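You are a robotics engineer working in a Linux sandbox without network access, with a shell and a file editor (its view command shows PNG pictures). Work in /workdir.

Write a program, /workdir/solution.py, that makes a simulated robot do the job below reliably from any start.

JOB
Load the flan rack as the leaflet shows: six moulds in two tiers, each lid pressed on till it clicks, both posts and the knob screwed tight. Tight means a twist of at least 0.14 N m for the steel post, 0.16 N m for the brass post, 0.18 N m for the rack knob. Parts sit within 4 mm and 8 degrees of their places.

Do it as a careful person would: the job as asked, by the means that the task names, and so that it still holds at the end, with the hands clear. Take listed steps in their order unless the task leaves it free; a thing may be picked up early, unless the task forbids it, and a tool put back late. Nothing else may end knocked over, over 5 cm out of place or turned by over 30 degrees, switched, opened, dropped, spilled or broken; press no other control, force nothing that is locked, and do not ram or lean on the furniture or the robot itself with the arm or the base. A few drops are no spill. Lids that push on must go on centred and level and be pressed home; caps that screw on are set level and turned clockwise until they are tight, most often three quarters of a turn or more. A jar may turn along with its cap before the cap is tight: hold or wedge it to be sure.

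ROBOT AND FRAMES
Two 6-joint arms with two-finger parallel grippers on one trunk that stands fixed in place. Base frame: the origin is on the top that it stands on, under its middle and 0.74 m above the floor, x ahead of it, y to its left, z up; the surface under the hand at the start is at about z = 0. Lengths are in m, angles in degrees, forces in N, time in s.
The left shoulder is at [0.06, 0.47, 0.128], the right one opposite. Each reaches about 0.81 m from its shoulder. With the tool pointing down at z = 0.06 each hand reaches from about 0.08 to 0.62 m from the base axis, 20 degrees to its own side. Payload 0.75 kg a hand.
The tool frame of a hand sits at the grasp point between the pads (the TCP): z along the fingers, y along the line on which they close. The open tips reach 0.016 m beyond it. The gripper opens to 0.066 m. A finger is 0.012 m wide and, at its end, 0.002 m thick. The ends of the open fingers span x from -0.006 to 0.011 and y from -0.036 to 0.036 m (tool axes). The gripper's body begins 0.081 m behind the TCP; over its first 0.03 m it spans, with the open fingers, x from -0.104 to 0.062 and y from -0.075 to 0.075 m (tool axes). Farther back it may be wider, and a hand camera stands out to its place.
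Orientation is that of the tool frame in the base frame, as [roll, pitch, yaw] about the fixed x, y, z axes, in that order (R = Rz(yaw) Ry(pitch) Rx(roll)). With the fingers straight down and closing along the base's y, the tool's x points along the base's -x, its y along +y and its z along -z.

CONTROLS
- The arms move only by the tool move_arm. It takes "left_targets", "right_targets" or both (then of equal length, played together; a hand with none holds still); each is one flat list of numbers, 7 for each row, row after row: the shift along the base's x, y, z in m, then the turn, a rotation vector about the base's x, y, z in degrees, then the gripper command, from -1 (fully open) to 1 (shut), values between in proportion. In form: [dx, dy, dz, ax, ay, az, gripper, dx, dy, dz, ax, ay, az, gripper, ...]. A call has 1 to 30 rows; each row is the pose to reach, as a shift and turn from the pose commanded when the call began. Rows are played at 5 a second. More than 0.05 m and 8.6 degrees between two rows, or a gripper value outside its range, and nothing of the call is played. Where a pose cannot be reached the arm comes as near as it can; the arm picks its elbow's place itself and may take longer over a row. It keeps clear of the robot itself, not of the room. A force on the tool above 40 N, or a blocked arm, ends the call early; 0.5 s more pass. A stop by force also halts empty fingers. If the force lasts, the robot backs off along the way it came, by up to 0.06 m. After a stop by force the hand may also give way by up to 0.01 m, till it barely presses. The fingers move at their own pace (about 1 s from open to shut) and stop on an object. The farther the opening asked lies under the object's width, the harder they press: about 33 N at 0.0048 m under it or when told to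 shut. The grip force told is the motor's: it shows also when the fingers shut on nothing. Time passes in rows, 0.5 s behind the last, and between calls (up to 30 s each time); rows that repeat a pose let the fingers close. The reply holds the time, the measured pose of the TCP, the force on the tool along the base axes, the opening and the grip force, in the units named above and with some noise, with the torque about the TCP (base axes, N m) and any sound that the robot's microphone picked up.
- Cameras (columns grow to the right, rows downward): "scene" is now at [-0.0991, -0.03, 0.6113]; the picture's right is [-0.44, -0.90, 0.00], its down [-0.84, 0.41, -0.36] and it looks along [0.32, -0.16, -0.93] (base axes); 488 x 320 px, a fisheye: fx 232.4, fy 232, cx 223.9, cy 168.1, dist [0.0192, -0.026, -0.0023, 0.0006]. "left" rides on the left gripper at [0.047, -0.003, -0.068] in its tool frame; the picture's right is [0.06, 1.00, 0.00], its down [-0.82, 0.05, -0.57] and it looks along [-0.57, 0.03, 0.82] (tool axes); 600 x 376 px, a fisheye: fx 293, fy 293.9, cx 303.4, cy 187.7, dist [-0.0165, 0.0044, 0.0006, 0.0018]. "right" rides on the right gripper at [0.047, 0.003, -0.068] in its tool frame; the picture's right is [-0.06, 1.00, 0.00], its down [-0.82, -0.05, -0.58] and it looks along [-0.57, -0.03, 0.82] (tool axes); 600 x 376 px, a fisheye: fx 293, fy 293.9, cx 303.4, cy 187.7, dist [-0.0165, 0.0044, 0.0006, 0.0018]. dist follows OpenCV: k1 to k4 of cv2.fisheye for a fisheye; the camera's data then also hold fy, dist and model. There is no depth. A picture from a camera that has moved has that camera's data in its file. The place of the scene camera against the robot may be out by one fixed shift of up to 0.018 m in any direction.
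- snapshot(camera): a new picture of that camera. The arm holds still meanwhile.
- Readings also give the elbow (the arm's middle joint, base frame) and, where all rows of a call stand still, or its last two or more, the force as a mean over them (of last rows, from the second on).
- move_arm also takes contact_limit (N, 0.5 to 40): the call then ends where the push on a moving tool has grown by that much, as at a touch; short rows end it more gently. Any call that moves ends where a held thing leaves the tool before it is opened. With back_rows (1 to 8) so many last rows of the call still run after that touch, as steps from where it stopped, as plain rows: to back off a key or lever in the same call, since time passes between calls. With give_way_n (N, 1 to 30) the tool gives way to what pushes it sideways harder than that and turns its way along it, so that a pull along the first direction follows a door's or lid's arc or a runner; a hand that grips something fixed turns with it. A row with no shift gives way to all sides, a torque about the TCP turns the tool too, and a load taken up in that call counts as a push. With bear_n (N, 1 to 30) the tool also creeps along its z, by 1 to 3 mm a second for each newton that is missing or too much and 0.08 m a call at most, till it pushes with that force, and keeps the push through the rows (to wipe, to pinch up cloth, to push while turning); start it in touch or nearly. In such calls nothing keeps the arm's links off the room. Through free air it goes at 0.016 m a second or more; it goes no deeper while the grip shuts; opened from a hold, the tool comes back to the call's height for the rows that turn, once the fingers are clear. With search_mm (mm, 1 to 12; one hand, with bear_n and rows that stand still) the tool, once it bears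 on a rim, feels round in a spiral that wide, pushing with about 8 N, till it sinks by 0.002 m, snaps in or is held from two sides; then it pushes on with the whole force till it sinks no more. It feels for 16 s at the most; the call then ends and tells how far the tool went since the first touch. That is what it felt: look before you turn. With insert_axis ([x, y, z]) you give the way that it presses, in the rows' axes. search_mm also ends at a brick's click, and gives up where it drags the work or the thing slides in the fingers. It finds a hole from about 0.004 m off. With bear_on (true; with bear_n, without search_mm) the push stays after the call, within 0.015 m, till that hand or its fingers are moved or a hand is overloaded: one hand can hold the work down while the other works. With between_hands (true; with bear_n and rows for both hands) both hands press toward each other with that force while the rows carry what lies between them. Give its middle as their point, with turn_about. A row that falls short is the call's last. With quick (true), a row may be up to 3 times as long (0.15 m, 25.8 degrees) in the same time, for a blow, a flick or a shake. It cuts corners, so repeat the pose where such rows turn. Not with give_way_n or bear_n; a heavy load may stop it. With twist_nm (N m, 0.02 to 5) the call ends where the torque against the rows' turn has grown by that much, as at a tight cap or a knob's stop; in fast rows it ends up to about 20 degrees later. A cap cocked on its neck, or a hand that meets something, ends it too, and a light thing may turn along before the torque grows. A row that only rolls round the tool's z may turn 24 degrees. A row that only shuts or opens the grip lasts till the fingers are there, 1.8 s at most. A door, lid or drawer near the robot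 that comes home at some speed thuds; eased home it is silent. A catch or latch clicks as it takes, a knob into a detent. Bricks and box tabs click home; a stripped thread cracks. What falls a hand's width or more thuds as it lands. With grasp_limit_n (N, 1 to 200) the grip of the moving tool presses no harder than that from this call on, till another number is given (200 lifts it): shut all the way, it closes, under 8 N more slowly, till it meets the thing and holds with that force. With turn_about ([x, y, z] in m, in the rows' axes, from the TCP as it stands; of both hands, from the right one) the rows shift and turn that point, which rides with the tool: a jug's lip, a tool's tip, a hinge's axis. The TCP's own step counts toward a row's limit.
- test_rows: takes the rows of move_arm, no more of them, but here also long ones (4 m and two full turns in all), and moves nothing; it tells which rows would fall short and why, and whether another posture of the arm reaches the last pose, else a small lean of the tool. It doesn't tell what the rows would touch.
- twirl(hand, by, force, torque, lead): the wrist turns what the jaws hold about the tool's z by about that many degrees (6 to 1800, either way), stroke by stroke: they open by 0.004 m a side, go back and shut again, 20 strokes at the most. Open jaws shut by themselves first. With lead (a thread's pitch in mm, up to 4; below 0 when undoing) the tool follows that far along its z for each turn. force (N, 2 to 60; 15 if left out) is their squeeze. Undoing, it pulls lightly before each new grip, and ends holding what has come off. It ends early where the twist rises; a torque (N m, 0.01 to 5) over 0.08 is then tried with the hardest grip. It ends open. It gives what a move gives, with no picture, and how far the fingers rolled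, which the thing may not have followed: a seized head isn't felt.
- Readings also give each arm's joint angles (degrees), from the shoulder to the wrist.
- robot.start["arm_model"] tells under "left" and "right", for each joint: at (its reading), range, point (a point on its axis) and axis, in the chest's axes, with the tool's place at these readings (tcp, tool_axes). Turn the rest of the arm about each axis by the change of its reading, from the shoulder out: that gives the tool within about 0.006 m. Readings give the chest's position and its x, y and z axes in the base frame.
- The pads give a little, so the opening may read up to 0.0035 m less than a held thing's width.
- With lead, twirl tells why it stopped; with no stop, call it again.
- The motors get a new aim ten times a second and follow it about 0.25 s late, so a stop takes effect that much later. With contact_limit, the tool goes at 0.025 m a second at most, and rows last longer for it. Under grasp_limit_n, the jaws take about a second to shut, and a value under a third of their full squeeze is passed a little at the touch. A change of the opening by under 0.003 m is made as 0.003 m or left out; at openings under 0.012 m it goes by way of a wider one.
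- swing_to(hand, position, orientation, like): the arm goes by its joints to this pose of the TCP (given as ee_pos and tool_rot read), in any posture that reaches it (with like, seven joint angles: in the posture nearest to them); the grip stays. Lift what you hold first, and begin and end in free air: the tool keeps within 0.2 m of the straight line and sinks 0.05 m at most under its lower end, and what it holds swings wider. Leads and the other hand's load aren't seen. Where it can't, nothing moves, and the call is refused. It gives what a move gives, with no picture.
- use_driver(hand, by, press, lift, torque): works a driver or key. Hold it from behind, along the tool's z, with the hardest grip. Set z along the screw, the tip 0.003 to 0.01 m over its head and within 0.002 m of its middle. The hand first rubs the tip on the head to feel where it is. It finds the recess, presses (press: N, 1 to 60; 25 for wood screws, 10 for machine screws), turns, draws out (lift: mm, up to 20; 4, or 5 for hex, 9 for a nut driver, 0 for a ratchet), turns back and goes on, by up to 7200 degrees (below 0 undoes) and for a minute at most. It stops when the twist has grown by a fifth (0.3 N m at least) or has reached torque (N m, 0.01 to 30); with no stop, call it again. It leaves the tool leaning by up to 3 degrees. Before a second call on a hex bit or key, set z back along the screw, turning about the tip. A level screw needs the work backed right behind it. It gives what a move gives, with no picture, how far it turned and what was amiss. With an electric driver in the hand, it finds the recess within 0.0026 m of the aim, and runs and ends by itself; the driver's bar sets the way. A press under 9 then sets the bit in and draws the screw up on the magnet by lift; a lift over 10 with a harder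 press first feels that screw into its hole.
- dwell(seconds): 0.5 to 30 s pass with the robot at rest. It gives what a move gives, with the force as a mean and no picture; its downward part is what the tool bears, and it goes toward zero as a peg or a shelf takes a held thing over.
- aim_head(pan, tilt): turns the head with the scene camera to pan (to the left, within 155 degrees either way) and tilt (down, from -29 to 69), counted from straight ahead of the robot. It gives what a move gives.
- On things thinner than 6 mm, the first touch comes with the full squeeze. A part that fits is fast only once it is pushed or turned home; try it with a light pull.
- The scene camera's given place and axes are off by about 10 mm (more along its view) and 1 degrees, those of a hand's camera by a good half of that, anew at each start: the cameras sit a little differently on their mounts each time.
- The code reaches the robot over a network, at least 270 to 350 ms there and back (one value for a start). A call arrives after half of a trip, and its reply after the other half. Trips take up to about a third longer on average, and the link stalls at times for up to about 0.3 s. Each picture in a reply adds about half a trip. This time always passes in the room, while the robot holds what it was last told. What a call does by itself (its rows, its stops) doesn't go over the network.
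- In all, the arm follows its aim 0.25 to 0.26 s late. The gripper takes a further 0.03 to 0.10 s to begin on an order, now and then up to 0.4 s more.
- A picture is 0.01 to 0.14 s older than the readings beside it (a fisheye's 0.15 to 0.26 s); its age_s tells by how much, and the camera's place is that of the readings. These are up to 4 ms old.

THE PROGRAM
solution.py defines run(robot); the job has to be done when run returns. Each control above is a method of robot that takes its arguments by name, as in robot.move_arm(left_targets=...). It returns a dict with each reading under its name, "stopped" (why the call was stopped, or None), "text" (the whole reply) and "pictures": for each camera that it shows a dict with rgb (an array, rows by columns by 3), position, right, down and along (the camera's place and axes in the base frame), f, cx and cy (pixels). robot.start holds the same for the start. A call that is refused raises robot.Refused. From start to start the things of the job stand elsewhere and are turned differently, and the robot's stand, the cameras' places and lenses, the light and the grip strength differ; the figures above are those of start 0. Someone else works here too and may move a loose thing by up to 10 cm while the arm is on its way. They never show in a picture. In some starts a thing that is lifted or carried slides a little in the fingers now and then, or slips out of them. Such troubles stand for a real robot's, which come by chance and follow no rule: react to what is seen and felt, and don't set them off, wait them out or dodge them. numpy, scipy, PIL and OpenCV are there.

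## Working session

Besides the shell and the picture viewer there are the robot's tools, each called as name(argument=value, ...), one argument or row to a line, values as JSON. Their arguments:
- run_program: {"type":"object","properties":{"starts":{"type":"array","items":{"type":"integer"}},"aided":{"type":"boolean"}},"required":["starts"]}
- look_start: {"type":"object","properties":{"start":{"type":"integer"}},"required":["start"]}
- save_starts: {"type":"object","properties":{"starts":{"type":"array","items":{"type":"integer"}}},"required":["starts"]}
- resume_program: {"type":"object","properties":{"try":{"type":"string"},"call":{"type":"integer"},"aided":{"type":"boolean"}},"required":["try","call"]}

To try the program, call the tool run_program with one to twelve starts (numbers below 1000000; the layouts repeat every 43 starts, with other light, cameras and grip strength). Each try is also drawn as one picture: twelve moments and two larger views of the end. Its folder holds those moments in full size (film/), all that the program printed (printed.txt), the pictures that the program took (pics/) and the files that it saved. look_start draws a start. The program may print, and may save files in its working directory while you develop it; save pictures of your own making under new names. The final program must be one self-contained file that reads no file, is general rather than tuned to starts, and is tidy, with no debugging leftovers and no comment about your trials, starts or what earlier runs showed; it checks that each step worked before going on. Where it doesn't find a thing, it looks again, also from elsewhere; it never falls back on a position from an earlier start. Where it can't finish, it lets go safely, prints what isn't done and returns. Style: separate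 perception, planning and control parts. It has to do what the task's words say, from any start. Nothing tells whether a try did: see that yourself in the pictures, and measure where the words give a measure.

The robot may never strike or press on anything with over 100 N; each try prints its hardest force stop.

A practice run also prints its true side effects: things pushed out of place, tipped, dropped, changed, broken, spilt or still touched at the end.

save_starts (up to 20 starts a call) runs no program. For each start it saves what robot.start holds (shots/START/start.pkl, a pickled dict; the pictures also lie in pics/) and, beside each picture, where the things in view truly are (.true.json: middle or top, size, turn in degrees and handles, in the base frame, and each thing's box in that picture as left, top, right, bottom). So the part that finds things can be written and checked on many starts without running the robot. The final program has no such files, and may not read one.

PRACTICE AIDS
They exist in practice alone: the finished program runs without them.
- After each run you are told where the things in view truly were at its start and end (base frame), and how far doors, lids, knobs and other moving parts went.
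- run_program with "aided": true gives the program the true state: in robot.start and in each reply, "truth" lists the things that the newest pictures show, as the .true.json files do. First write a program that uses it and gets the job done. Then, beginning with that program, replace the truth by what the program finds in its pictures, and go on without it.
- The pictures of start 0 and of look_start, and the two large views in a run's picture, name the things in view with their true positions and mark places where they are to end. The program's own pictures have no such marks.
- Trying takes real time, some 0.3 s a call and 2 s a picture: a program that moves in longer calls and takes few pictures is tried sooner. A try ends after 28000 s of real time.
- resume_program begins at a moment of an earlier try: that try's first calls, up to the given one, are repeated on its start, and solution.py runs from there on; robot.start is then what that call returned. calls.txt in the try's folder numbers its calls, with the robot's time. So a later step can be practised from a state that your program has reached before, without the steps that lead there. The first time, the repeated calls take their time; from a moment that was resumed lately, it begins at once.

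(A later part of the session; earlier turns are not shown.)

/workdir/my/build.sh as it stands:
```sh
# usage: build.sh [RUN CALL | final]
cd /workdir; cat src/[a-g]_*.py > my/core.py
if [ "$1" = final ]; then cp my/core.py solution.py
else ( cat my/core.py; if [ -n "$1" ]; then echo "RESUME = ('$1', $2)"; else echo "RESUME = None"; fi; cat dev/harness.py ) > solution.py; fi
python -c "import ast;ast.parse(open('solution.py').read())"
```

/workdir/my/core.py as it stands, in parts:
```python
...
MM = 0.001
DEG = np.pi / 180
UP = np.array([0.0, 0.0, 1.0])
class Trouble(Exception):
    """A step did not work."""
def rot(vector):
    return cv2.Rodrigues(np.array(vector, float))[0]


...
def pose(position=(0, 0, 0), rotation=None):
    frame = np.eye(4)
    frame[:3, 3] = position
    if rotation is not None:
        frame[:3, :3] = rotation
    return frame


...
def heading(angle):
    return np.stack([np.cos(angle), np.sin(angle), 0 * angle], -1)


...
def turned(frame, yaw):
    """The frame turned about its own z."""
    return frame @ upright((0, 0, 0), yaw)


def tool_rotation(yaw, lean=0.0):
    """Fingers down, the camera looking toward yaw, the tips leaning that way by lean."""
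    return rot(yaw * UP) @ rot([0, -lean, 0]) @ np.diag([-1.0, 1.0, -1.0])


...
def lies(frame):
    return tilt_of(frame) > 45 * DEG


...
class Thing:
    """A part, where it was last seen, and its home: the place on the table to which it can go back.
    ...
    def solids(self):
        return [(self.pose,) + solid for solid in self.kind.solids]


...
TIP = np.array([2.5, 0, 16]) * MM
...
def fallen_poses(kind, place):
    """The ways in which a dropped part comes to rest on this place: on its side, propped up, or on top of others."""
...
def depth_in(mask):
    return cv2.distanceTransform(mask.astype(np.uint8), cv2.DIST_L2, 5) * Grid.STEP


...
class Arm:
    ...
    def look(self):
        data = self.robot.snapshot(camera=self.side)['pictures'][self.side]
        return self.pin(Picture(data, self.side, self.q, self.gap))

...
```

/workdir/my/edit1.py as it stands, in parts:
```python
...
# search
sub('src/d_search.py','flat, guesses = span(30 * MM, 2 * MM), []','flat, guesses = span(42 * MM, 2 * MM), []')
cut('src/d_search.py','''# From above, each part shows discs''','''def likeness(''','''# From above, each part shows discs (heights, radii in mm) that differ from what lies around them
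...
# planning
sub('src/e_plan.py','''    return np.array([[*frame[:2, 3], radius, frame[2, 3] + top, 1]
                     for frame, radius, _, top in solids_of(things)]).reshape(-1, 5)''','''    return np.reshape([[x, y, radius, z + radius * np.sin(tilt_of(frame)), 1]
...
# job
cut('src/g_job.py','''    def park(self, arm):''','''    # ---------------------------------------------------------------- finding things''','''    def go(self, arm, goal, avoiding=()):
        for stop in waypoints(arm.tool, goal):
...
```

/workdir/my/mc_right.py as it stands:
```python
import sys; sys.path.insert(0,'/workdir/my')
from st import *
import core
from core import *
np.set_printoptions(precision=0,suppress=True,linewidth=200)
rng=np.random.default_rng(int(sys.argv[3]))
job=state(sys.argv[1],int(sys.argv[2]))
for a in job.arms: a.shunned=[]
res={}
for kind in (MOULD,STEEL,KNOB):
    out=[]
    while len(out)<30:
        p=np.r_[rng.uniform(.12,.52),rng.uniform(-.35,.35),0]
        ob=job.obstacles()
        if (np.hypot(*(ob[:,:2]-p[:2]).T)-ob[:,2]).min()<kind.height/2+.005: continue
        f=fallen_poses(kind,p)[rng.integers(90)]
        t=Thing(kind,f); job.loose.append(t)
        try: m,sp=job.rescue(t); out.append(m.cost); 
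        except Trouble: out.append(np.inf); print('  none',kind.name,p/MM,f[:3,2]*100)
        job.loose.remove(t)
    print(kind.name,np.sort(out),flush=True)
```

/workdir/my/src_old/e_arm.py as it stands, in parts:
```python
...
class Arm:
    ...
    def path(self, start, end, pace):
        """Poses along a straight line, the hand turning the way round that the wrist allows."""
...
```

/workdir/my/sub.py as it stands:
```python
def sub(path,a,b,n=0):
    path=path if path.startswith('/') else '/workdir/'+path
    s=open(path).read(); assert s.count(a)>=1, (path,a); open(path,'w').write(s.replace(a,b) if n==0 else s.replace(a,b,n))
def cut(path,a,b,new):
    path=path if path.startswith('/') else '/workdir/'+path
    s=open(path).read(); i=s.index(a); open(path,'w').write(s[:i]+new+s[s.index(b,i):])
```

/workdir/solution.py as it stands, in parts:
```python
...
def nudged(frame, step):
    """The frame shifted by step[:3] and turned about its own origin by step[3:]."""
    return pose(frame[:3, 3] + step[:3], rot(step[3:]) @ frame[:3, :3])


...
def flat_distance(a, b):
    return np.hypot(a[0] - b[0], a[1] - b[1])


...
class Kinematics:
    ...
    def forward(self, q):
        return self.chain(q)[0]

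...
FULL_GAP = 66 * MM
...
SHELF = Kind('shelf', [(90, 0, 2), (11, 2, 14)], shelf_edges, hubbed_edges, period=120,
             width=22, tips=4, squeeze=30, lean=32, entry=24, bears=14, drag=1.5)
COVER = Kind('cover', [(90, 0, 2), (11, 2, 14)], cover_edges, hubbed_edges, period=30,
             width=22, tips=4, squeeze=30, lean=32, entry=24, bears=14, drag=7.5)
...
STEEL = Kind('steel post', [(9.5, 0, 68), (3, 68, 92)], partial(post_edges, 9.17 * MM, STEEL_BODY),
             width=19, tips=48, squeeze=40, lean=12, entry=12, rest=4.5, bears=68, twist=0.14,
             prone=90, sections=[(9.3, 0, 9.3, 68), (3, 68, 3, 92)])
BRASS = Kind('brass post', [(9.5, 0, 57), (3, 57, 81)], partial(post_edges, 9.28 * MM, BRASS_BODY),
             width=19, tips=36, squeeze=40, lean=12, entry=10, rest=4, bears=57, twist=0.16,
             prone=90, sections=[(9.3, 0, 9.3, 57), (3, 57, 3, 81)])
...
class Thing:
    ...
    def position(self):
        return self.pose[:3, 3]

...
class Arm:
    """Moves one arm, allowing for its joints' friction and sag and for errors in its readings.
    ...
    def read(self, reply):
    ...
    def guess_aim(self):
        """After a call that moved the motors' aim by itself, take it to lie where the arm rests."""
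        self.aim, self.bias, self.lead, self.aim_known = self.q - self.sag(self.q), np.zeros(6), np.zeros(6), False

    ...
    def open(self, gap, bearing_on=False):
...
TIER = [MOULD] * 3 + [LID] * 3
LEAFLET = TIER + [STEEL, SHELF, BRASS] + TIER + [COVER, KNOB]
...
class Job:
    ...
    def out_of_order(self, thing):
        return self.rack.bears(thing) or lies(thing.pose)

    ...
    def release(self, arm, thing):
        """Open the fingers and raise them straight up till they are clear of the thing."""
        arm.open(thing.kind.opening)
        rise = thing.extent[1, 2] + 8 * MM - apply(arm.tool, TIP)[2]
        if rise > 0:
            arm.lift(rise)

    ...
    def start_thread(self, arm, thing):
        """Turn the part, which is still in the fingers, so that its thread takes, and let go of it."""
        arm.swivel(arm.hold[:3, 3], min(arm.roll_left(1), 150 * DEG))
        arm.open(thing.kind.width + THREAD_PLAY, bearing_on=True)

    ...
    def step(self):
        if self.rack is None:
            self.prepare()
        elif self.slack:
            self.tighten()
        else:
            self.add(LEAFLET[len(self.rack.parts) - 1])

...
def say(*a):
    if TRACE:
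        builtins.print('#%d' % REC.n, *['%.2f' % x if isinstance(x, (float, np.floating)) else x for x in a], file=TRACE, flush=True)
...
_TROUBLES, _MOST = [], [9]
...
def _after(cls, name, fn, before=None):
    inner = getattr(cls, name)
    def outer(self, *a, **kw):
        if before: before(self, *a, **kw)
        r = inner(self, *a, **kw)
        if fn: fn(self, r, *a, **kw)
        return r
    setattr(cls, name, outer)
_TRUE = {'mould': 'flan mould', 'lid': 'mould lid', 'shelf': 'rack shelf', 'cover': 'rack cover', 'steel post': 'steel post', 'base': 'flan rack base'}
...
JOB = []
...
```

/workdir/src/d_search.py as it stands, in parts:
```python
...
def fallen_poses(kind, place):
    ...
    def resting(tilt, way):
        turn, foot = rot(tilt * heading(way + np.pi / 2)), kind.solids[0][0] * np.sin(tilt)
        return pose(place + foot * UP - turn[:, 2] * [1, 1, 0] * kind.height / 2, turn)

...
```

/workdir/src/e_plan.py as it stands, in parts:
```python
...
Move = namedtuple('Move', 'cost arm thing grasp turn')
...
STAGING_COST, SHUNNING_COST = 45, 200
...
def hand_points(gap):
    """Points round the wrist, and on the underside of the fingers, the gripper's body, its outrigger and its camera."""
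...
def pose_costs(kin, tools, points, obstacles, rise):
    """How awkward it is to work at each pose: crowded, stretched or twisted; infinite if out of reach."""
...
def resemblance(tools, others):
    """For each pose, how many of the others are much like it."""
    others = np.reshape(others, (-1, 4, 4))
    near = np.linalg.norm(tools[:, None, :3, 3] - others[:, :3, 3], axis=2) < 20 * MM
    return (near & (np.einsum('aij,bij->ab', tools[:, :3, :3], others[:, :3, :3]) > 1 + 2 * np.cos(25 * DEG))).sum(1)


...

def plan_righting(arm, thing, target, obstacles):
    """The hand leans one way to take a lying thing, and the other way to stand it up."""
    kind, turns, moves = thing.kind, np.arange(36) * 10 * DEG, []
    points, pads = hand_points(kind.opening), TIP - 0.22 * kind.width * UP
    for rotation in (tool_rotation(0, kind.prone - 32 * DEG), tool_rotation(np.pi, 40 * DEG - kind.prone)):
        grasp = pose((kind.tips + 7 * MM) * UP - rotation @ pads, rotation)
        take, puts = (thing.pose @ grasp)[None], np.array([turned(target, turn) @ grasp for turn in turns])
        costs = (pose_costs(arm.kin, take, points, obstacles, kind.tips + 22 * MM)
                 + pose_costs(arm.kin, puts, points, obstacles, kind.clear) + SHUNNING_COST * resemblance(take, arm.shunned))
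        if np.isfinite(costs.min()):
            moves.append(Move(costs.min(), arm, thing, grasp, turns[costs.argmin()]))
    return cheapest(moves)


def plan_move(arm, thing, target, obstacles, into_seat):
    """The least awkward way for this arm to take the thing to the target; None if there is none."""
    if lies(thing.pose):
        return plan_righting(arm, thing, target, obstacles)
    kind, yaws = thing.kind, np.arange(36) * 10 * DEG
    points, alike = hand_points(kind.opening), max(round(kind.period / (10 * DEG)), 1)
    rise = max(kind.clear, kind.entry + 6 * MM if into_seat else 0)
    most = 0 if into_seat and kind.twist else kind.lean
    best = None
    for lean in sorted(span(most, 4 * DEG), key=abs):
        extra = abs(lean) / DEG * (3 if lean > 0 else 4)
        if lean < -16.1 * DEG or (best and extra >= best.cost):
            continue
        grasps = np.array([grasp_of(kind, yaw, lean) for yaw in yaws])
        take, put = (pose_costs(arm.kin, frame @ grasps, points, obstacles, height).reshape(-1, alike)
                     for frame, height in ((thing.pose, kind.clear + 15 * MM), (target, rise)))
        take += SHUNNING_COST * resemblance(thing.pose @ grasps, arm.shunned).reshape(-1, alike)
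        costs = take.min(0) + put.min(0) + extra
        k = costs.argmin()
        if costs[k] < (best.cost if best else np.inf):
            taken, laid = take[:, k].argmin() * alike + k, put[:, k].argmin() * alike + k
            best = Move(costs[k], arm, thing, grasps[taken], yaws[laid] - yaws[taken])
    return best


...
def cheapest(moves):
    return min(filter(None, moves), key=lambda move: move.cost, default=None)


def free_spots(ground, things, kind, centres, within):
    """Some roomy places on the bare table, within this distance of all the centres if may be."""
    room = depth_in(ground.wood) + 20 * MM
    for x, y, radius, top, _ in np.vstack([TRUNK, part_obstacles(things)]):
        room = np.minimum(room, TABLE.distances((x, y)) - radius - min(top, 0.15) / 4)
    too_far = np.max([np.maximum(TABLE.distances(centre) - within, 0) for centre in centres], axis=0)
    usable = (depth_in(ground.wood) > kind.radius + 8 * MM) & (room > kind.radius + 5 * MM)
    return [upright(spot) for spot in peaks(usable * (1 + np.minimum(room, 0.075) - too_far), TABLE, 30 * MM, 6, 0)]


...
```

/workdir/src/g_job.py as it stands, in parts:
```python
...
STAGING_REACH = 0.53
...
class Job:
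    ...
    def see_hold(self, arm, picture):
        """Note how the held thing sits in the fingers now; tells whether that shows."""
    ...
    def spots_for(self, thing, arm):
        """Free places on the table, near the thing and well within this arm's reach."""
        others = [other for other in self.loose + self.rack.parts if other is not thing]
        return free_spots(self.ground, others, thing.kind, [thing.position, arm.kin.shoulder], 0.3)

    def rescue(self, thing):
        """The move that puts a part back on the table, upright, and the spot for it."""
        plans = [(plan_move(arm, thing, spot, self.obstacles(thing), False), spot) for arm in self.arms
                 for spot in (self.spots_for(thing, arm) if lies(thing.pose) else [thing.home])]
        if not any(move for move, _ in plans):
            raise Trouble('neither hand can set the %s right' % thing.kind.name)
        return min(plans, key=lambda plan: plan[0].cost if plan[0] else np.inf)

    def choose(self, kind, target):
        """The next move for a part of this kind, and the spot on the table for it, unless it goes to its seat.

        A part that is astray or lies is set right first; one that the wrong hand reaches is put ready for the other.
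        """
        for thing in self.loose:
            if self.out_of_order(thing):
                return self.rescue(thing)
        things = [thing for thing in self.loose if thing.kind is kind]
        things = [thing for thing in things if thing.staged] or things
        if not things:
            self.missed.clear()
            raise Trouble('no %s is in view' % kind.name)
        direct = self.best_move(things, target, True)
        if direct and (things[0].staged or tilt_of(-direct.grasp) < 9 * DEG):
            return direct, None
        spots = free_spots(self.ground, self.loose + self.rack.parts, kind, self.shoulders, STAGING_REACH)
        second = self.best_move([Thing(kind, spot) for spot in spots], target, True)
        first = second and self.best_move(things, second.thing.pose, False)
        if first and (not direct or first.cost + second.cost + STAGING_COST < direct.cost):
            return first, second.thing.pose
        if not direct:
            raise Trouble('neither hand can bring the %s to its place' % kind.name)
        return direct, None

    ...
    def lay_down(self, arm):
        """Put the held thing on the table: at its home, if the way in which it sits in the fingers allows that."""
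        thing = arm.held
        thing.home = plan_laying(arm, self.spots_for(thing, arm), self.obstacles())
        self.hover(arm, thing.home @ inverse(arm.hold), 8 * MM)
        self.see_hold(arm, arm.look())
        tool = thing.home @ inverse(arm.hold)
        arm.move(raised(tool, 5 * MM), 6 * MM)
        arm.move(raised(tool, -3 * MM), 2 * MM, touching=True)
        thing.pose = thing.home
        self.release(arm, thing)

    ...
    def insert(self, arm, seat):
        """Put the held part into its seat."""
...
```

```bash
cd /workdir && cat dev/drop_test.py && cat > /tmp/ed3.py <<'EOF'
import sys; sys.path.insert(0,'/workdir/my')
from sub import sub,cut
E,G='src/e_plan.py','src/g_job.py'
cut(E,'def plan_righting(','def plan_move(','''def plan_lying(arm, thing, target, obstacles):
    """Take a lying thing. To stand it up, the hand leans one way when it takes it and the other way at the end."""
    kind, moves = thing.kind, []
    points, pads = hand_points(kind.opening), TIP - 0.22 * kind.width * UP
    if lies(target):
        turns, leans = [0], product((0, np.pi), (0, 14, -14))
    else:
        turns, leans = np.arange(36) * 10 * DEG, ((0, -32), (np.pi, 40))
    for yaw, lean in leans:
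        rotation = tool_rotation(yaw, kind.prone * np.cos(yaw) + lean * DEG)
        grasp = pose((kind.tips + 7 * MM) * UP - rotation @ pads, rotation)
        take, puts = (thing.pose @ grasp)[None], np.array([turned(target, turn) @ grasp for turn in turns])
        costs = (pose_costs(arm.kin, take, points, obstacles, kind.tips + 22 * MM)
                 + SHUNNING_COST * resemblance(take, arm.shunned) + abs(lean) / 4)
        if np.isfinite(costs[0]):
            costs = costs + pose_costs(arm.kin, puts, points, obstacles, kind.clear)
            moves.append(Move(costs.min(), arm, thing, grasp, turns[costs.argmin()]))
    return cheapest(move for move in moves if np.isfinite(move.cost))


def plan_turning(arm, thing, spot, obstacles):
    """Ways to lay a lying thing on the spot so that it points another way; the cost includes standing it up then."""
    for frame in fallen_poses(thing.kind, spot[:3, 3])[::9]:
        second = plan_lying(arm, Thing(thing.kind, frame), spot, obstacles)
        first = second and plan_lying(arm, thing, frame, obstacles)
        if first:
            yield first._replace(cost=first.cost + second.cost + STAGING_COST), frame


''')
sub(E,'return plan_righting(arm, thing, target, obstacles)','return plan_lying(arm, thing, target, obstacles)')
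sub(E,'def free_spots(ground, things, kind, centres, within):','def free_spots(ground, things, size, centres, within):')
sub(E,'"""Some roomy places on the bare table, within','"""Some roomy places on the bare table for a part of this radius, within')
sub(E,'usable = (depth_in(ground.wood) > kind.radius + 8 * MM) & (room > kind.radius + 5 * MM)','usable = (depth_in(ground.wood) > size + 8 * MM) & (room > size + 5 * MM)')
sub(G,'spots = free_spots(self.ground, self.loose + self.rack.parts, kind, self.shoulders, STAGING_REACH)','spots = free_spots(self.ground, self.loose + self.rack.parts, kind.radius, self.shoulders, STAGING_REACH)')
sub(G,'''        return free_spots(self.ground, others, thing.kind, [thing.position, arm.kin.shoulder], 0.3)''','''        size = max(thing.kind.radius, thing.kind.height / 2)
        return free_spots(self.ground, others, size, [thing.position, arm.kin.shoulder], 0.3)''')
cut(G,'    def rescue(self, thing):','    def choose(','''    def rescue(self, thing):
        """The move that puts a part back on the table, and its place there.

        That is upright, unless the part lies pointing a way in which it is awkward to stand up.
        """
        obstacles, plans = self.obstacles(thing), []
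        for arm in self.arms:
            for spot in self.spots_for(thing, arm) if lies(thing.pose) else [thing.home]:
                move = plan_move(arm, thing, spot, obstacles, False)
                plans += [(move, spot)] if move else []
                plans += plan_turning(arm, thing, spot, obstacles) if lies(thing.pose) else []
        if not plans:
            raise Trouble('neither hand can set the %s right' % thing.kind.name)
        return min(plans, key=lambda plan: plan[0].cost)

''')
sub(G,'''        self.see_hold(arm, arm.look())
        tool = thing.home''','''        if not lies(thing.home):
            self.see_hold(arm, arm.look())
        tool = thing.home''')
EOF
python /tmp/ed3.py && sh my/build.sh && cd my && sed -i 's/try: m,sp=job.rescue(t); out.append(m.cost); /try: m,sp=job.rescue(t); out.append(m.cost); nt+=lies(sp)/; s/    out=\[\]/    out=[]; nt=0; t0=time.process_time()/; s/print(kind.name,np.sort(out),flush=True)/print(kind.name,np.sort(out),"turned",nt,"cpu %.1f"%((time.process_time()-t0)\/30),flush=True)/; s/^import core/import core,time/' mc_right.py && (python mc_right.py 029_start46 256 1 > /tmp/a.txt & python mc_right.py 029_start44 610 2 > /tmp/b.txt; wait); cat /tmp/a.txt /tmp/b.txt
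```

```text
_MOST[0] = 11
LEAFLET[:] = [MOULD, STEEL, SHELF, BRASS, COVER, KNOB]
_DROPS = {MOULD: (62, 0.03), STEEL: (24, 0.01), BRASS: (28, 0.012), COVER: None, KNOB: (62, 0.045)}
_take = Job.take
def _dropping(job, arm, thing, target, into_seat):
    move = _take(job, arm, thing, target, into_seat)
    if thing.kind not in _DROPS: return move
    how = _DROPS.pop(thing.kind); rng = np.random.default_rng(int(abs(job.rack.base.position[0]) * 1e6) + len(_DROPS))
    if how is None:
        other = min((t for t in job.loose if t.kind in (KNOB, LID)), key=lambda t: flat_distance(t.position, thing.position))
        way = (other.position - thing.position) * [1, 1, 0]; far = np.linalg.norm(way)
        arm.move(raised(arm.tool, 0.015)); arm.move(pose(way * (far - 0.07) / far) @ arm.tool)
        arm.aim_fingers(arm.gap + 8 * MM); arm.held = None; arm.move(raised(arm.tool, 0.004))
    else:
        arm.move(raised(arm.tool, how[1]), 20 * MM)
        for _ in range(200):
            yaw = rng.uniform(-np.pi, np.pi); axis = heading(yaw)
            if how[0] > 40: axis = arm.tool[:3, 1] * rng.choice([-1, 1])
            tool = pose(arm.tool[:3, 3] + rng.uniform(-1, 1, 3) * [0.01, 0.01, 0], rot(axis * how[0] * DEG) @ arm.tool[:3, :3])
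            if np.isfinite(pose_costs(arm.kin, tool[None], arm.points(), job.obstacles(), 0.04)[0]): break
        else: return move
        if lift_needed(tool[None], hand_points(FULL_GAP), job.obstacles(), 5 * MM)[0] > 0:
            tool = raised(tool, lift_needed(tool[None], hand_points(FULL_GAP), job.obstacles(), 5 * MM)[0]); arm.move(pose(tool[:3, 3], arm.tool[:3, :3]))
        arm.move(tool)
        arm.aim_fingers(min(arm.gap + 14 * MM, FULL_GAP)); arm.held = None; arm.move(raised(arm.tool, 0.004))
    arm.aim_fingers(FULL_GAP); arm.move(raised(arm.tool, 0.04), 10 * MM); arm.look()
    say('dropped', thing.kind.name, arm.sounds[-1:], _true_text(job, thing))
    raise Trouble('test drop')
Job.take = _dropping
  none mould [ 130.  121.    0.] [-93.  34.  10.]
  none mould [191. -73.   0.] [-37. -92.  10.]
  none mould [ 122. -166.    0.] [-96. -27.  10.]
  none mould [ 162.   93.    0.] [-84.  53.  10.]
  none mould [ 425.  139.    0.] [-3. 99. 10.]
  none mould [ 164. -208.    0.] [-84.  53.  10.]
  none mould [ 424.   68.    0.] [-37.  92.  10.]
  none mould [ 173.    4.    0.] [-10.  99.  10.]
mould [   14.    17.    19.    22.    24.    25.    58.    70.    70.    71.    73.    74.    74.    75.    76.    76.    84.    86.   131.   168.   353.  2049.    inf    inf    inf    inf    inf    inf
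    inf    inf] turned 14 cpu 1.3
  none steel post [131. -37.   0.] [-81. -59.   0.]
  none steel post [ 221. -297.    0.] [-94. -34.   0.]
  none steel post [ 174. -318.    0.] [-94.  34.   0.]
  none steel post [167. -98.   0.] [ 62.  79.   0.]
  none steel post [134. -49.   0.] [-24. -97.  -0.]
  none steel post [183. -80.   0.] [-44. -90.   0.]
  none steel post [ 145. -285.    0.] [-100.    0.    0.]
  none steel post [ 256.  262.    0.] [-96.  28.   0.]
  none steel post [ 186. -156.    0.] [-94.  34.   0.]
  none steel post [ 290.   53.    0.] [-96. -28.   0.]
  none steel post [ 274.   42.    0.] [-91. -41.   0.]
  none steel post [220. -70.   0.] [-77. -64.   0.]
  none steel post [ 229.   53.    0.] [-44.  90.   0.]
  none steel post [217.  -4.   0.] [-62.  79.   0.]
  none steel post [190. -10.   0.] [-100.   -7.    0.]
steel post [  15.   17.   17.   18.   19.   20.   24.   29.   57.   57.   62.   75.   82.   95.  365.   inf   inf   inf   inf   inf   inf   inf   inf   inf   inf   inf   inf   inf   inf   inf] turned 6 cpu 1.4
  none knob [199. -16.   0.] [-10. -93.  34.]
  none knob [ 517.  158.    0.] [-76.  55.  34.]
  none knob [ 325. -167.    0.] [-23. -91.  34.]
  none knob [230. -56.   0.] [-72.  60.  34.]
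  none knob [ 342.   52.    0.] [-92. -20.  34.]
  none knob [ 228.   89.    0.] [ 29. -89.  34.]
knob [   14.    14.    22.    23.    24.    29.    34.    59.    60.    71.    71.    77.    79.    86.    90.    96.   139.   238.   313.   316.   529.   863.  2006.  2588.    inf    inf    inf    inf
    inf    inf] turned 10 cpu 1.3
  none mould [ 225. -141.    0.] [-84.  53.  10.]
  none mould [ 157.   70.    0.] [ 37. -92.  10.]
  none mould [ 373.  327.    0.] [-88.  47.  10.]
  none mould [ 195. -108.    0.] [-88. -47.  10.]
  none mould [ 476.  193.    0.] [-99.   0.  10.]
  none mould [ 162. -209.    0.] [-97.  21.  10.]
  none mould [ 357.  253.    0.] [ 24.  96.  10.]
  none mould [452.  -1.   0.] [-91.  40.  10.]
  none mould [454. -80.   0.] [-37. -92.  10.]
  none mould [ 396.   39.    0.] [-91. -40.  10.]
  none mould [ 137. -143.    0.] [-98.  14.  10.]
  none mould [ 247. -316.    0.] [-93.  34.  10.]
  none mould [ 241.   79.    0.] [-91.  40.  10.]
  none mould [ 234.  287.    0.] [-96.  27.  10.]
mould [   13.    13.    15.    16.    56.    56.    61.    84.    95.   142.   184.   217.   233.   297.   538.  2594.    inf    inf    inf    inf    inf    inf    inf    inf    inf    inf    inf    inf
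    inf    inf] turned 8 cpu 1.0
  none steel post [ 282.  332.    0.] [-72.  69.   0.]
  none steel post [ 507. -319.    0.] [-81. -59.   0.]
  none steel post [ 507.  311.    0.] [-67. -74.   0.]
  none steel post [181. -77.   0.] [-67.  74.   0.]
  none steel post [ 415.  331.    0.] [-91. -41.   0.]
  none steel post [ 327.  124.    0.] [ 62.  79.   0.]
  none steel post [ 317.  290.    0.] [ 17.  98.   0.]
  none steel post [ 452.  324.    0.] [  -3. -100.    0.]
  none steel post [ 137.  140.    0.] [-98. -21.   0.]
  none steel post [ 389.  163.    0.] [-56.  83.   0.]
  none steel post [ 155. -244.    0.] [-99. -14.   0.]
steel post [  13.   13.   13.   13.   13.   13.   14.   16.   29.   59.   63.   71.   74.   78.   94.   97.  280.  339.  404.   inf   inf   inf   inf   inf   inf   inf   inf   inf   inf   inf] turned 9 cpu 1.1
  none knob [449. -30.   0.] [-47. -81.  34.]
  none knob [ 455. -106.    0.] [ 16. -93.  34.]
  none knob [ 501.  194.    0.] [-90. -26.  34.]
  none knob [ 267. -180.    0.] [ 16. -93.  34.]
knob [    12.     13.     15.     15.     18.     19.     32.     39.     59.     62.     72.     80.     81.     82.     99.    469.    592.    651.    651.    888.    889.   1223.   2531.   3689.
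   6836.  23147.     inf     inf     inf     inf] turned 15 cpu 1.2
```

```bash
cd /workdir && python - <<'EOF'
import sys; sys.path.insert(0,'/workdir/my')
from sub import sub,cut
sub('src/d_search.py',"turn, foot = rot(tilt * heading(way + np.pi / 2)), kind.solids[0][0] * np.sin(tilt)","turn, foot = rot(way * UP) @ rot([0, tilt, 0]), kind.solids[0][0] * np.sin(tilt)")
EOF
sh my/build.sh && cd my && (python mc_right.py 029_start46 256 1 > /tmp/a.txt & python mc_right.py 029_start44 610 2 > /tmp/b.txt; wait); cat /tmp/a.txt /tmp/b.txt
```

```text
mould [  14.   14.   14.   15.   16.   17.   17.   18.   19.   19.   33.   58.   59.   59.   60.   61.   62.   63.   64.   66.   67.   80.   85.   86.  145.  167.  169.  316.  810.  931.] turned 16 cpu 1.7
steel post [ 13.  14.  14.  15.  15.  15.  15.  15.  21.  21.  22.  22.  22.  22.  23.  32.  34.  34.  36.  59.  61.  61.  61.  63.  64.  65.  66.  66.  69.  70.] turned 11 cpu 1.9
knob [   12.    12.    13.    13.    14.    17.    19.    20.    24.    27.    40.    57.    60.    60.    62.    62.    63.    64.    65.    68.    68.    72.    73.   113.   136.   169.   172.   206.
   311.  1910.] turned 15 cpu 1.5
mould [   12.    12.    14.    14.    14.    15.    15.    16.    17.    17.    17.    18.    18.    19.    20.    21.    23.    50.    61.    61.    62.    64.    65.    77.   107.   166.   295.   589.
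  1436.  1829.] turned 11 cpu 1.5
steel post [ 12.  13.  13.  13.  13.  13.  14.  14.  15.  15.  16.  16.  17.  18.  18.  19.  20.  20.  20.  27.  44.  47.  61.  62.  62.  63.  65.  69.  69.  70.] turned 8 cpu 1.6
knob [   11.    12.    12.    12.    13.    14.    17.    20.    21.    24.    38.    57.    57.    59.    62.    63.    64.    82.    86.   101.   138.   153.   169.   192.   273.   337.   352.   584.
  1335.  2003.] turned 16 cpu 1.4
```

```bash
cd /workdir && cat > dev/drop2.py <<'EOF'

_MOST[0] = 24
LEAFLET[:] = TIER + [STEEL, SHELF, BRASS, COVER]
_DROPS = {STEEL: 3, SHELF: 2, BRASS: 2, COVER: 1}
_ARMED, _DROPPED = [], []
_rng = []
def _arm_drop(job, r, move):
    if not _rng: _rng.append(np.random.default_rng(int(abs(job.rack.base.position[0]) * 1e6)))
    if _DROPS.get(move.thing.kind) and not job.out_of_order(move.thing): _ARMED[:] = [move.thing]
_after(Job, 'take', _arm_drop)
_send = Arm.send
def _dropping(s, steps, aim, **options):
    if not (_ARMED and s.held is _ARMED[0] and len(steps) > 7):
        return _send(s, steps, aim, **options)
    thing = _ARMED.pop(); _DROPS[thing.kind] -= 1
    k = int(len(steps) * _rng[0].uniform(0.2, 0.7))
    rows = np.array([[*step[:3], *step[3:] / DEG, s.grip] for step in steps])[:k + 3]
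    rows[k:, 6] = 1 - 2 * (s.gap + 9 * MM) / FULL_GAP
    s.read(s.robot.move_arm(**{s.side + '_targets': rows.ravel().tolist()})); s.guess_aim()
    at = nudged(s.kin.forward(s.aim), np.zeros(6))[:3, 3]
    say('DROP', thing.kind.name, 'row', k, 'of', len(steps), 'hand', at / MM, 'from base %.0f' % (flat_distance(at, JOB[0].rack.base.position) / MM), s.sounds[-1:])
    _DROPPED[:] = [thing.kind]
    raise Trouble('test drop')
Arm.send = _dropping
_SEEN = {}
def _remember(s, p):
    for t in REC.truth: _SEEN[t['name']] = (REC.n, t)
_after(Arm, 'look', _remember)
def _landed(job, r, pictures):
    if _DROPPED:
        kind = _DROPPED.pop(); n, t = _SEEN.get(_TRUE.get(kind.name, kind.name), (0, None)); b = _SEEN['flan rack base'][1]
        say('LANDED', kind.name, 'seen', n, t and (np.array(t['centre']) / MM, 'tilt', t['tilt'], 'from base %.0f' % (flat_distance(t['centre'], b['centre']) / MM)), 'base', np.array(b['centre']) / MM, b['yaw'],
            'believed', [x.position / MM for x in job.loose if x.kind is kind])
_after(Job, 'note_stock', _landed)
def _quick(job):
    arm, thing = job.slack, job.rack.parts[-1]
    job.start_thread(arm, thing); job.slack = None; job.release(arm, thing)
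EOF
sh my/build.sh && cat dev/drop2.py >> solution.py && python -c "import ast;ast.parse(open('solution.py').read())"; python my/dry.py 2
```

```text
2 cpu 12 t 817 moL12/36 moL0/0 moR12/36 liR0/76 liR0/76 liR0/76 stL*0/0 stR0/37 shL8/29 brR0/0 moL*0/0 moR0/0 moL*0/0 moR0/0 moL0/5 liR0/76 liR0/76 liR8/101 coR0/5 knR0/0
```

run_program(
  starts=[47,56,58,62],
  aided=true,
)

```text
start 47: the program ran to its end; ended at 1436 s after 583 calls; force stops 1, the hardest at 40 N; side effects: none; picture: runs/035_start47/film.png
truly, at the start (base frame, m): flan rack base middle [0.322, -0.122, 0.013], turned -99.0 degrees; flan mould middle [0.103, 0.187, 0.021], turned 84.0 degrees; flan mould middle [0.233, 0.223, 0.027], turned 69.0 degrees; flan mould middle [0.221, 0.105, 0.027], turned -118.0 degrees; flan mould middle [0.298, 0.05, 0.027], turned -90.0 degrees; flan mould middle [0.457, 0.043, 0.027], turned -120.0 degrees; flan mould middle [0.545, 0.17, 0.021], turned 175.0 degrees; rack shelf middle [0.406, 0.232, 0.013], turned -90.0 degrees; rack cover middle [0.406, -0.472, 0.013], turned -90.0 degrees; mould lid middle [0.233, -0.53, 0.017], turned -90.0 degrees; mould lid middle [0.233, -0.44, 0.017], turned -90.0 degrees; mould lid middle [0.127, -0.298, 0.011], turned 1.0 degrees; mould lid middle [0.298, -0.29, 0.017], turned -90.0 degrees; mould lid middle [0.384, -0.29, 0.017], turned -90.0 degrees; mould lid middle [0.468, -0.29, 0.017], turned -90.0 degrees; steel post middle [0.312, 0.118, 0.052], turned -90.0 degrees
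truly, at the end (base frame, m): flan rack base middle [0.322, -0.122, 0.013], turned -99.0 degrees; flan mould middle [0.267, -0.113, 0.035], turned 69.0 degrees; flan mould middle [0.233, 0.223, 0.027], turned 69.0 degrees; flan mould middle [0.343, -0.174, 0.035], turned -147.0 degrees; flan mould middle [0.357, -0.078, 0.035], turned -100.0 degrees; flan mould middle [0.457, 0.043, 0.027], turned -120.0 degrees; flan mould middle [0.545, 0.17, 0.021], turned 175.0 degrees; rack shelf middle [0.406, 0.232, 0.013], turned -90.0 degrees; rack cover middle [0.406, -0.472, 0.013], turned -90.0 degrees; mould lid middle [0.233, -0.53, 0.017], turned -90.0 degrees; mould lid middle [0.357, -0.078, 0.062], turned -27.0 degrees; mould lid middle [0.267, -0.113, 0.062], turned -5.0 degrees; mould lid middle [0.298, -0.29, 0.017], turned -90.0 degrees; mould lid middle [0.343, -0.174, 0.062], turned -77.0 degrees; mould lid middle [0.468, -0.29, 0.017], turned -90.0 degrees; steel post middle [-0.008, 0.249, 0.01], turned -50.0 degrees
#246 Trouble: test drop.
#292 Trouble: the steel post is not where it was seen.
#345 Trouble: the right arm was stopped: stopped in row 2 (right hand): the force on the tool passed its limit at 40 N (the readings are from after the sto
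#389 Trouble: no steel post is in view.
#464 Trouble: test drop.
#513 Trouble: the steel post is not where it was seen.
#583 Not done: put on a steel post, put on a shelf, put on a brass post, put on a cover.

start 56: the program ran to its end; ended at 1744 s after 727 calls; force stops 0; side effects: flan post1 on the floor; picture: runs/035_start56/film.png
truly, at the start (base frame, m): flan rack base middle [0.303, -0.081, 0.013], turned -90.0 degrees; flan mould middle [0.233, 0.34, 0.027], turned -90.0 degrees; flan mould middle [0.249, 0.212, 0.027], turned -143.0 degrees; flan mould middle [0.148, 0.225, 0.021], turned 46.0 degrees; flan mould middle [0.298, 0.1, 0.027], turned -90.0 degrees; flan mould middle [0.376, 0.085, 0.027], turned 53.0 degrees; flan mould middle [0.468, 0.1, 0.027], turned -90.0 degrees; rack shelf middle [0.406, 0.282, 0.013], turned -90.0 degrees; rack cover middle [0.406, -0.422, 0.013], turned -90.0 degrees; mould lid middle [0.266, -0.471, 0.017], turned -73.0 degrees; mould lid middle [0.233, -0.39, 0.017], turned -90.0 degrees; mould lid middle [0.142, -0.204, 0.011], turned -150.0 degrees; mould lid middle [0.298, -0.24, 0.017], turned -90.0 degrees; mould lid middle [0.384, -0.24, 0.017], turned -90.0 degrees; mould lid middle [0.468, -0.24, 0.017], turned -90.0 degrees; steel post middle [0.312, 0.168, 0.052], turned -90.0 degrees
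truly, at the end (base frame, m): flan rack base middle [0.303, -0.081, 0.013], turned -90.0 degrees; flan mould middle [0.233, 0.34, 0.027], turned -90.0 degrees; flan mould middle [0.249, 0.212, 0.027], turned -143.0 degrees; flan mould middle [0.331, -0.129, 0.035], turned 7.0 degrees; flan mould middle [0.247, -0.081, 0.035], turned -99.0 degrees; flan mould middle [0.33, -0.033, 0.035], turned 42.0 degrees; flan mould middle [0.468, 0.1, 0.027], turned -90.0 degrees; rack shelf middle [0.406, 0.282, 0.013], turned -90.0 degrees; rack cover middle [0.406, -0.422, 0.013], turned -90.0 degrees; mould lid middle [0.331, -0.129, 0.062], turned -32.0 degrees; mould lid middle [0.233, -0.39, 0.017], turned -90.0 degrees; mould lid middle [0.33, -0.033, 0.062], turned -173.0 degrees; mould lid middle [0.298, -0.24, 0.017], turned -90.0 degrees; mould lid middle [0.247, -0.081, 0.062], turned -80.0 degrees; mould lid middle [0.468, -0.24, 0.017], turned -90.0 degrees; brass post middle [0.312, -0.308, 0.046], turned -90.0 degrees
#258 Trouble: test drop.
#301 Trouble: no steel post is in view.
#343 Trouble: no steel post is in view.
#385 Trouble: no steel post is in view.
#427 Trouble: no steel post is in view.
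#469 Trouble: no steel post is in view.
#511 Trouble: no steel post is in view.
#553 Trouble: no steel post is in view.
#595 Trouble: no steel post is in view.
#637 Trouble: no steel post is in view.
#679 Trouble: no steel post is in view.
#725 Trouble: the steel post is not where it was seen.
#727 Not done: put on a steel post, put on a shelf, put on a brass post, put on a cover.

start 58: the program ran to its end; ended at 1405 s after 601 calls; force stops 2, the hardest at 49 N; side effects: none; picture: runs/035_start58/film.png
truly, at the start (base frame, m): flan rack base middle [0.296, -0.062, 0.013], turned -94.0 degrees; flan mould middle [0.233, 0.34, 0.027], turned -90.0 degrees; flan mould middle [0.233, 0.25, 0.027], turned -90.0 degrees; flan mould middle [0.127, 0.249, 0.021], turned -76.0 degrees; flan mould middle [0.298, 0.115, 0.027], turned -87.0 degrees; flan mould middle [0.395, 0.137, 0.027], turned -102.0 degrees; flan mould middle [0.468, 0.1, 0.027], turned -90.0 degrees; rack shelf middle [0.406, 0.282, 0.013], turned -90.0 degrees; rack cover middle [0.413, -0.424, 0.013], turned 178.0 degrees; mould lid middle [0.233, -0.48, 0.017], turned -90.0 degrees; mould lid middle [0.233, -0.39, 0.017], turned -90.0 degrees; mould lid middle [0.154, -0.241, 0.011], turned 144.0 degrees; mould lid middle [0.273, -0.243, 0.017], turned 82.0 degrees; mould lid middle [0.384, -0.24, 0.017], turned -90.0 degrees; mould lid middle [0.468, -0.24, 0.017], turned -90.0 degrees; steel post middle [0.312, 0.168, 0.052], turned -90.0 degrees
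truly, at the end (base frame, m): flan rack base middle [0.296, -0.062, 0.013], turned -94.0 degrees; flan mould middle [0.319, -0.113, 0.035], turned -155.0 degrees; flan mould middle [0.327, -0.016, 0.035], turned -105.0 degrees; flan mould middle [0.24, -0.058, 0.035], turned -83.0 degrees; flan mould middle [0.298, 0.114, 0.027], turned -87.0 degrees; flan mould middle [0.395, 0.137, 0.027], turned -101.0 degrees; flan mould middle [0.468, 0.1, 0.027], turned -90.0 degrees; rack shelf middle [0.406, 0.282, 0.013], turned -90.0 degrees; rack cover middle [0.413, -0.424, 0.013], turned 178.0 degrees; mould lid middle [0.233, -0.48, 0.017], turned -90.0 degrees; mould lid middle [0.319, -0.113, 0.062], turned -55.0 degrees; mould lid middle [0.327, -0.016, 0.062], turned 159.0 degrees; mould lid middle [0.273, -0.243, 0.017], turned 82.0 degrees; mould lid middle [0.24, -0.058, 0.062], turned -66.0 degrees; mould lid middle [0.468, -0.24, 0.017], turned -90.0 degrees; steel post middle [0.115, 0.119, 0.01], turned 68.0 degrees
#259 Trouble: test drop.
#307 Trouble: the steel post is not where it was seen.
#359 Trouble: the left arm was stopped: stopped in row 4 (left hand): the force on the tool passed its limit at 44 N (the readings are from after the stop)
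#404 Trouble: no steel post is in view.
#475 Trouble: the left arm was stopped: stopped in row 6 (left hand): the force on the tool passed its limit at 49 N (the readings are from after the stop)
#554 Trouble: test drop.
#600 Trouble: the steel post is not where it was seen.
#601 Not done: put on a steel post, put on a shelf, put on a brass post, put on a cover.

start 62: the program ran to its end; ended at 838 s after 389 calls; force stops 0; side effects: none; picture: runs/035_start62/film.png
truly, at the start (base frame, m): flan rack base middle [0.287, -0.087, 0.013], turned -89.0 degrees; flan mould middle [0.248, 0.265, 0.027], turned -103.0 degrees; flan mould middle [0.159, 0.143, 0.021], turned 78.0 degrees; flan mould middle [0.233, 0.16, 0.027], turned -90.0 degrees; flan mould middle [0.298, 0.1, 0.027], turned -90.0 degrees; flan mould middle [0.392, 0.136, 0.027], turned 103.0 degrees; flan mould middle [0.468, 0.1, 0.027], turned -90.0 degrees; rack shelf middle [0.406, 0.282, 0.013], turned -90.0 degrees; rack cover middle [0.406, -0.422, 0.013], turned -90.0 degrees; mould lid middle [0.263, -0.481, 0.017], turned 19.0 degrees; mould lid middle [0.233, -0.39, 0.017], turned -90.0 degrees; mould lid middle [0.126, -0.234, 0.011], turned 46.0 degrees; mould lid middle [0.298, -0.24, 0.017], turned -90.0 degrees; mould lid middle [0.384, -0.24, 0.017], turned -90.0 degrees; mould lid middle [0.468, -0.24, 0.017], turned -90.0 degrees; steel post middle [0.312, 0.168, 0.052], turned -90.0 degrees
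truly, at the end (base frame, m): flan rack base middle [0.287, -0.087, 0.013], turned -89.0 degrees; flan mould middle [0.316, -0.135, 0.035], turned -163.0 degrees; flan mould middle [0.159, 0.143, 0.021], turned 78.0 degrees; flan mould middle [0.232, 0.162, 0.027], turned -90.0 degrees; flan mould middle [0.314, -0.039, 0.035], turned -92.0 degrees; flan mould middle [0.231, -0.088, 0.035], turned 84.0 degrees; flan mould middle [0.467, 0.101, 0.027], turned -90.0 degrees; rack shelf middle [0.406, 0.283, 0.013], turned -90.0 degrees; rack cover middle [0.406, -0.422, 0.013], turned -90.0 degrees; mould lid middle [0.263, -0.481, 0.017], turned 19.0 degrees; mould lid middle [0.316, -0.135, 0.062], turned -70.0 degrees; mould lid middle [0.232, -0.089, 0.063], turned 37.0 degrees; mould lid middle [0.298, -0.24, 0.017], turned -90.0 degrees; mould lid middle [0.314, -0.039, 0.062], turned -29.0 degrees; mould lid middle [0.468, -0.24, 0.017], turned -90.0 degrees; steel post middle [0.068, 0.231, 0.01], turned 3.0 degrees
#267 Trouble: test drop.
#316 Trouble: the steel post is not where it was seen.
#389 Trouble: the left arm cannot reach there.
#389 Trouble: the left arm cannot reach there.
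#389 Trouble: the left arm cannot reach there.
#389 Trouble: the left arm cannot reach there.
#389 Trouble: the left arm cannot reach there.
#389 Trouble: the left arm cannot reach there.
#389 Trouble: the left arm cannot reach there.
#389 Trouble: the left arm cannot reach there.
#389 Trouble: the left arm cannot reach there.
#389 Not done: put on a steel post, put on a shelf, put on a brass post, put on a cover.
```

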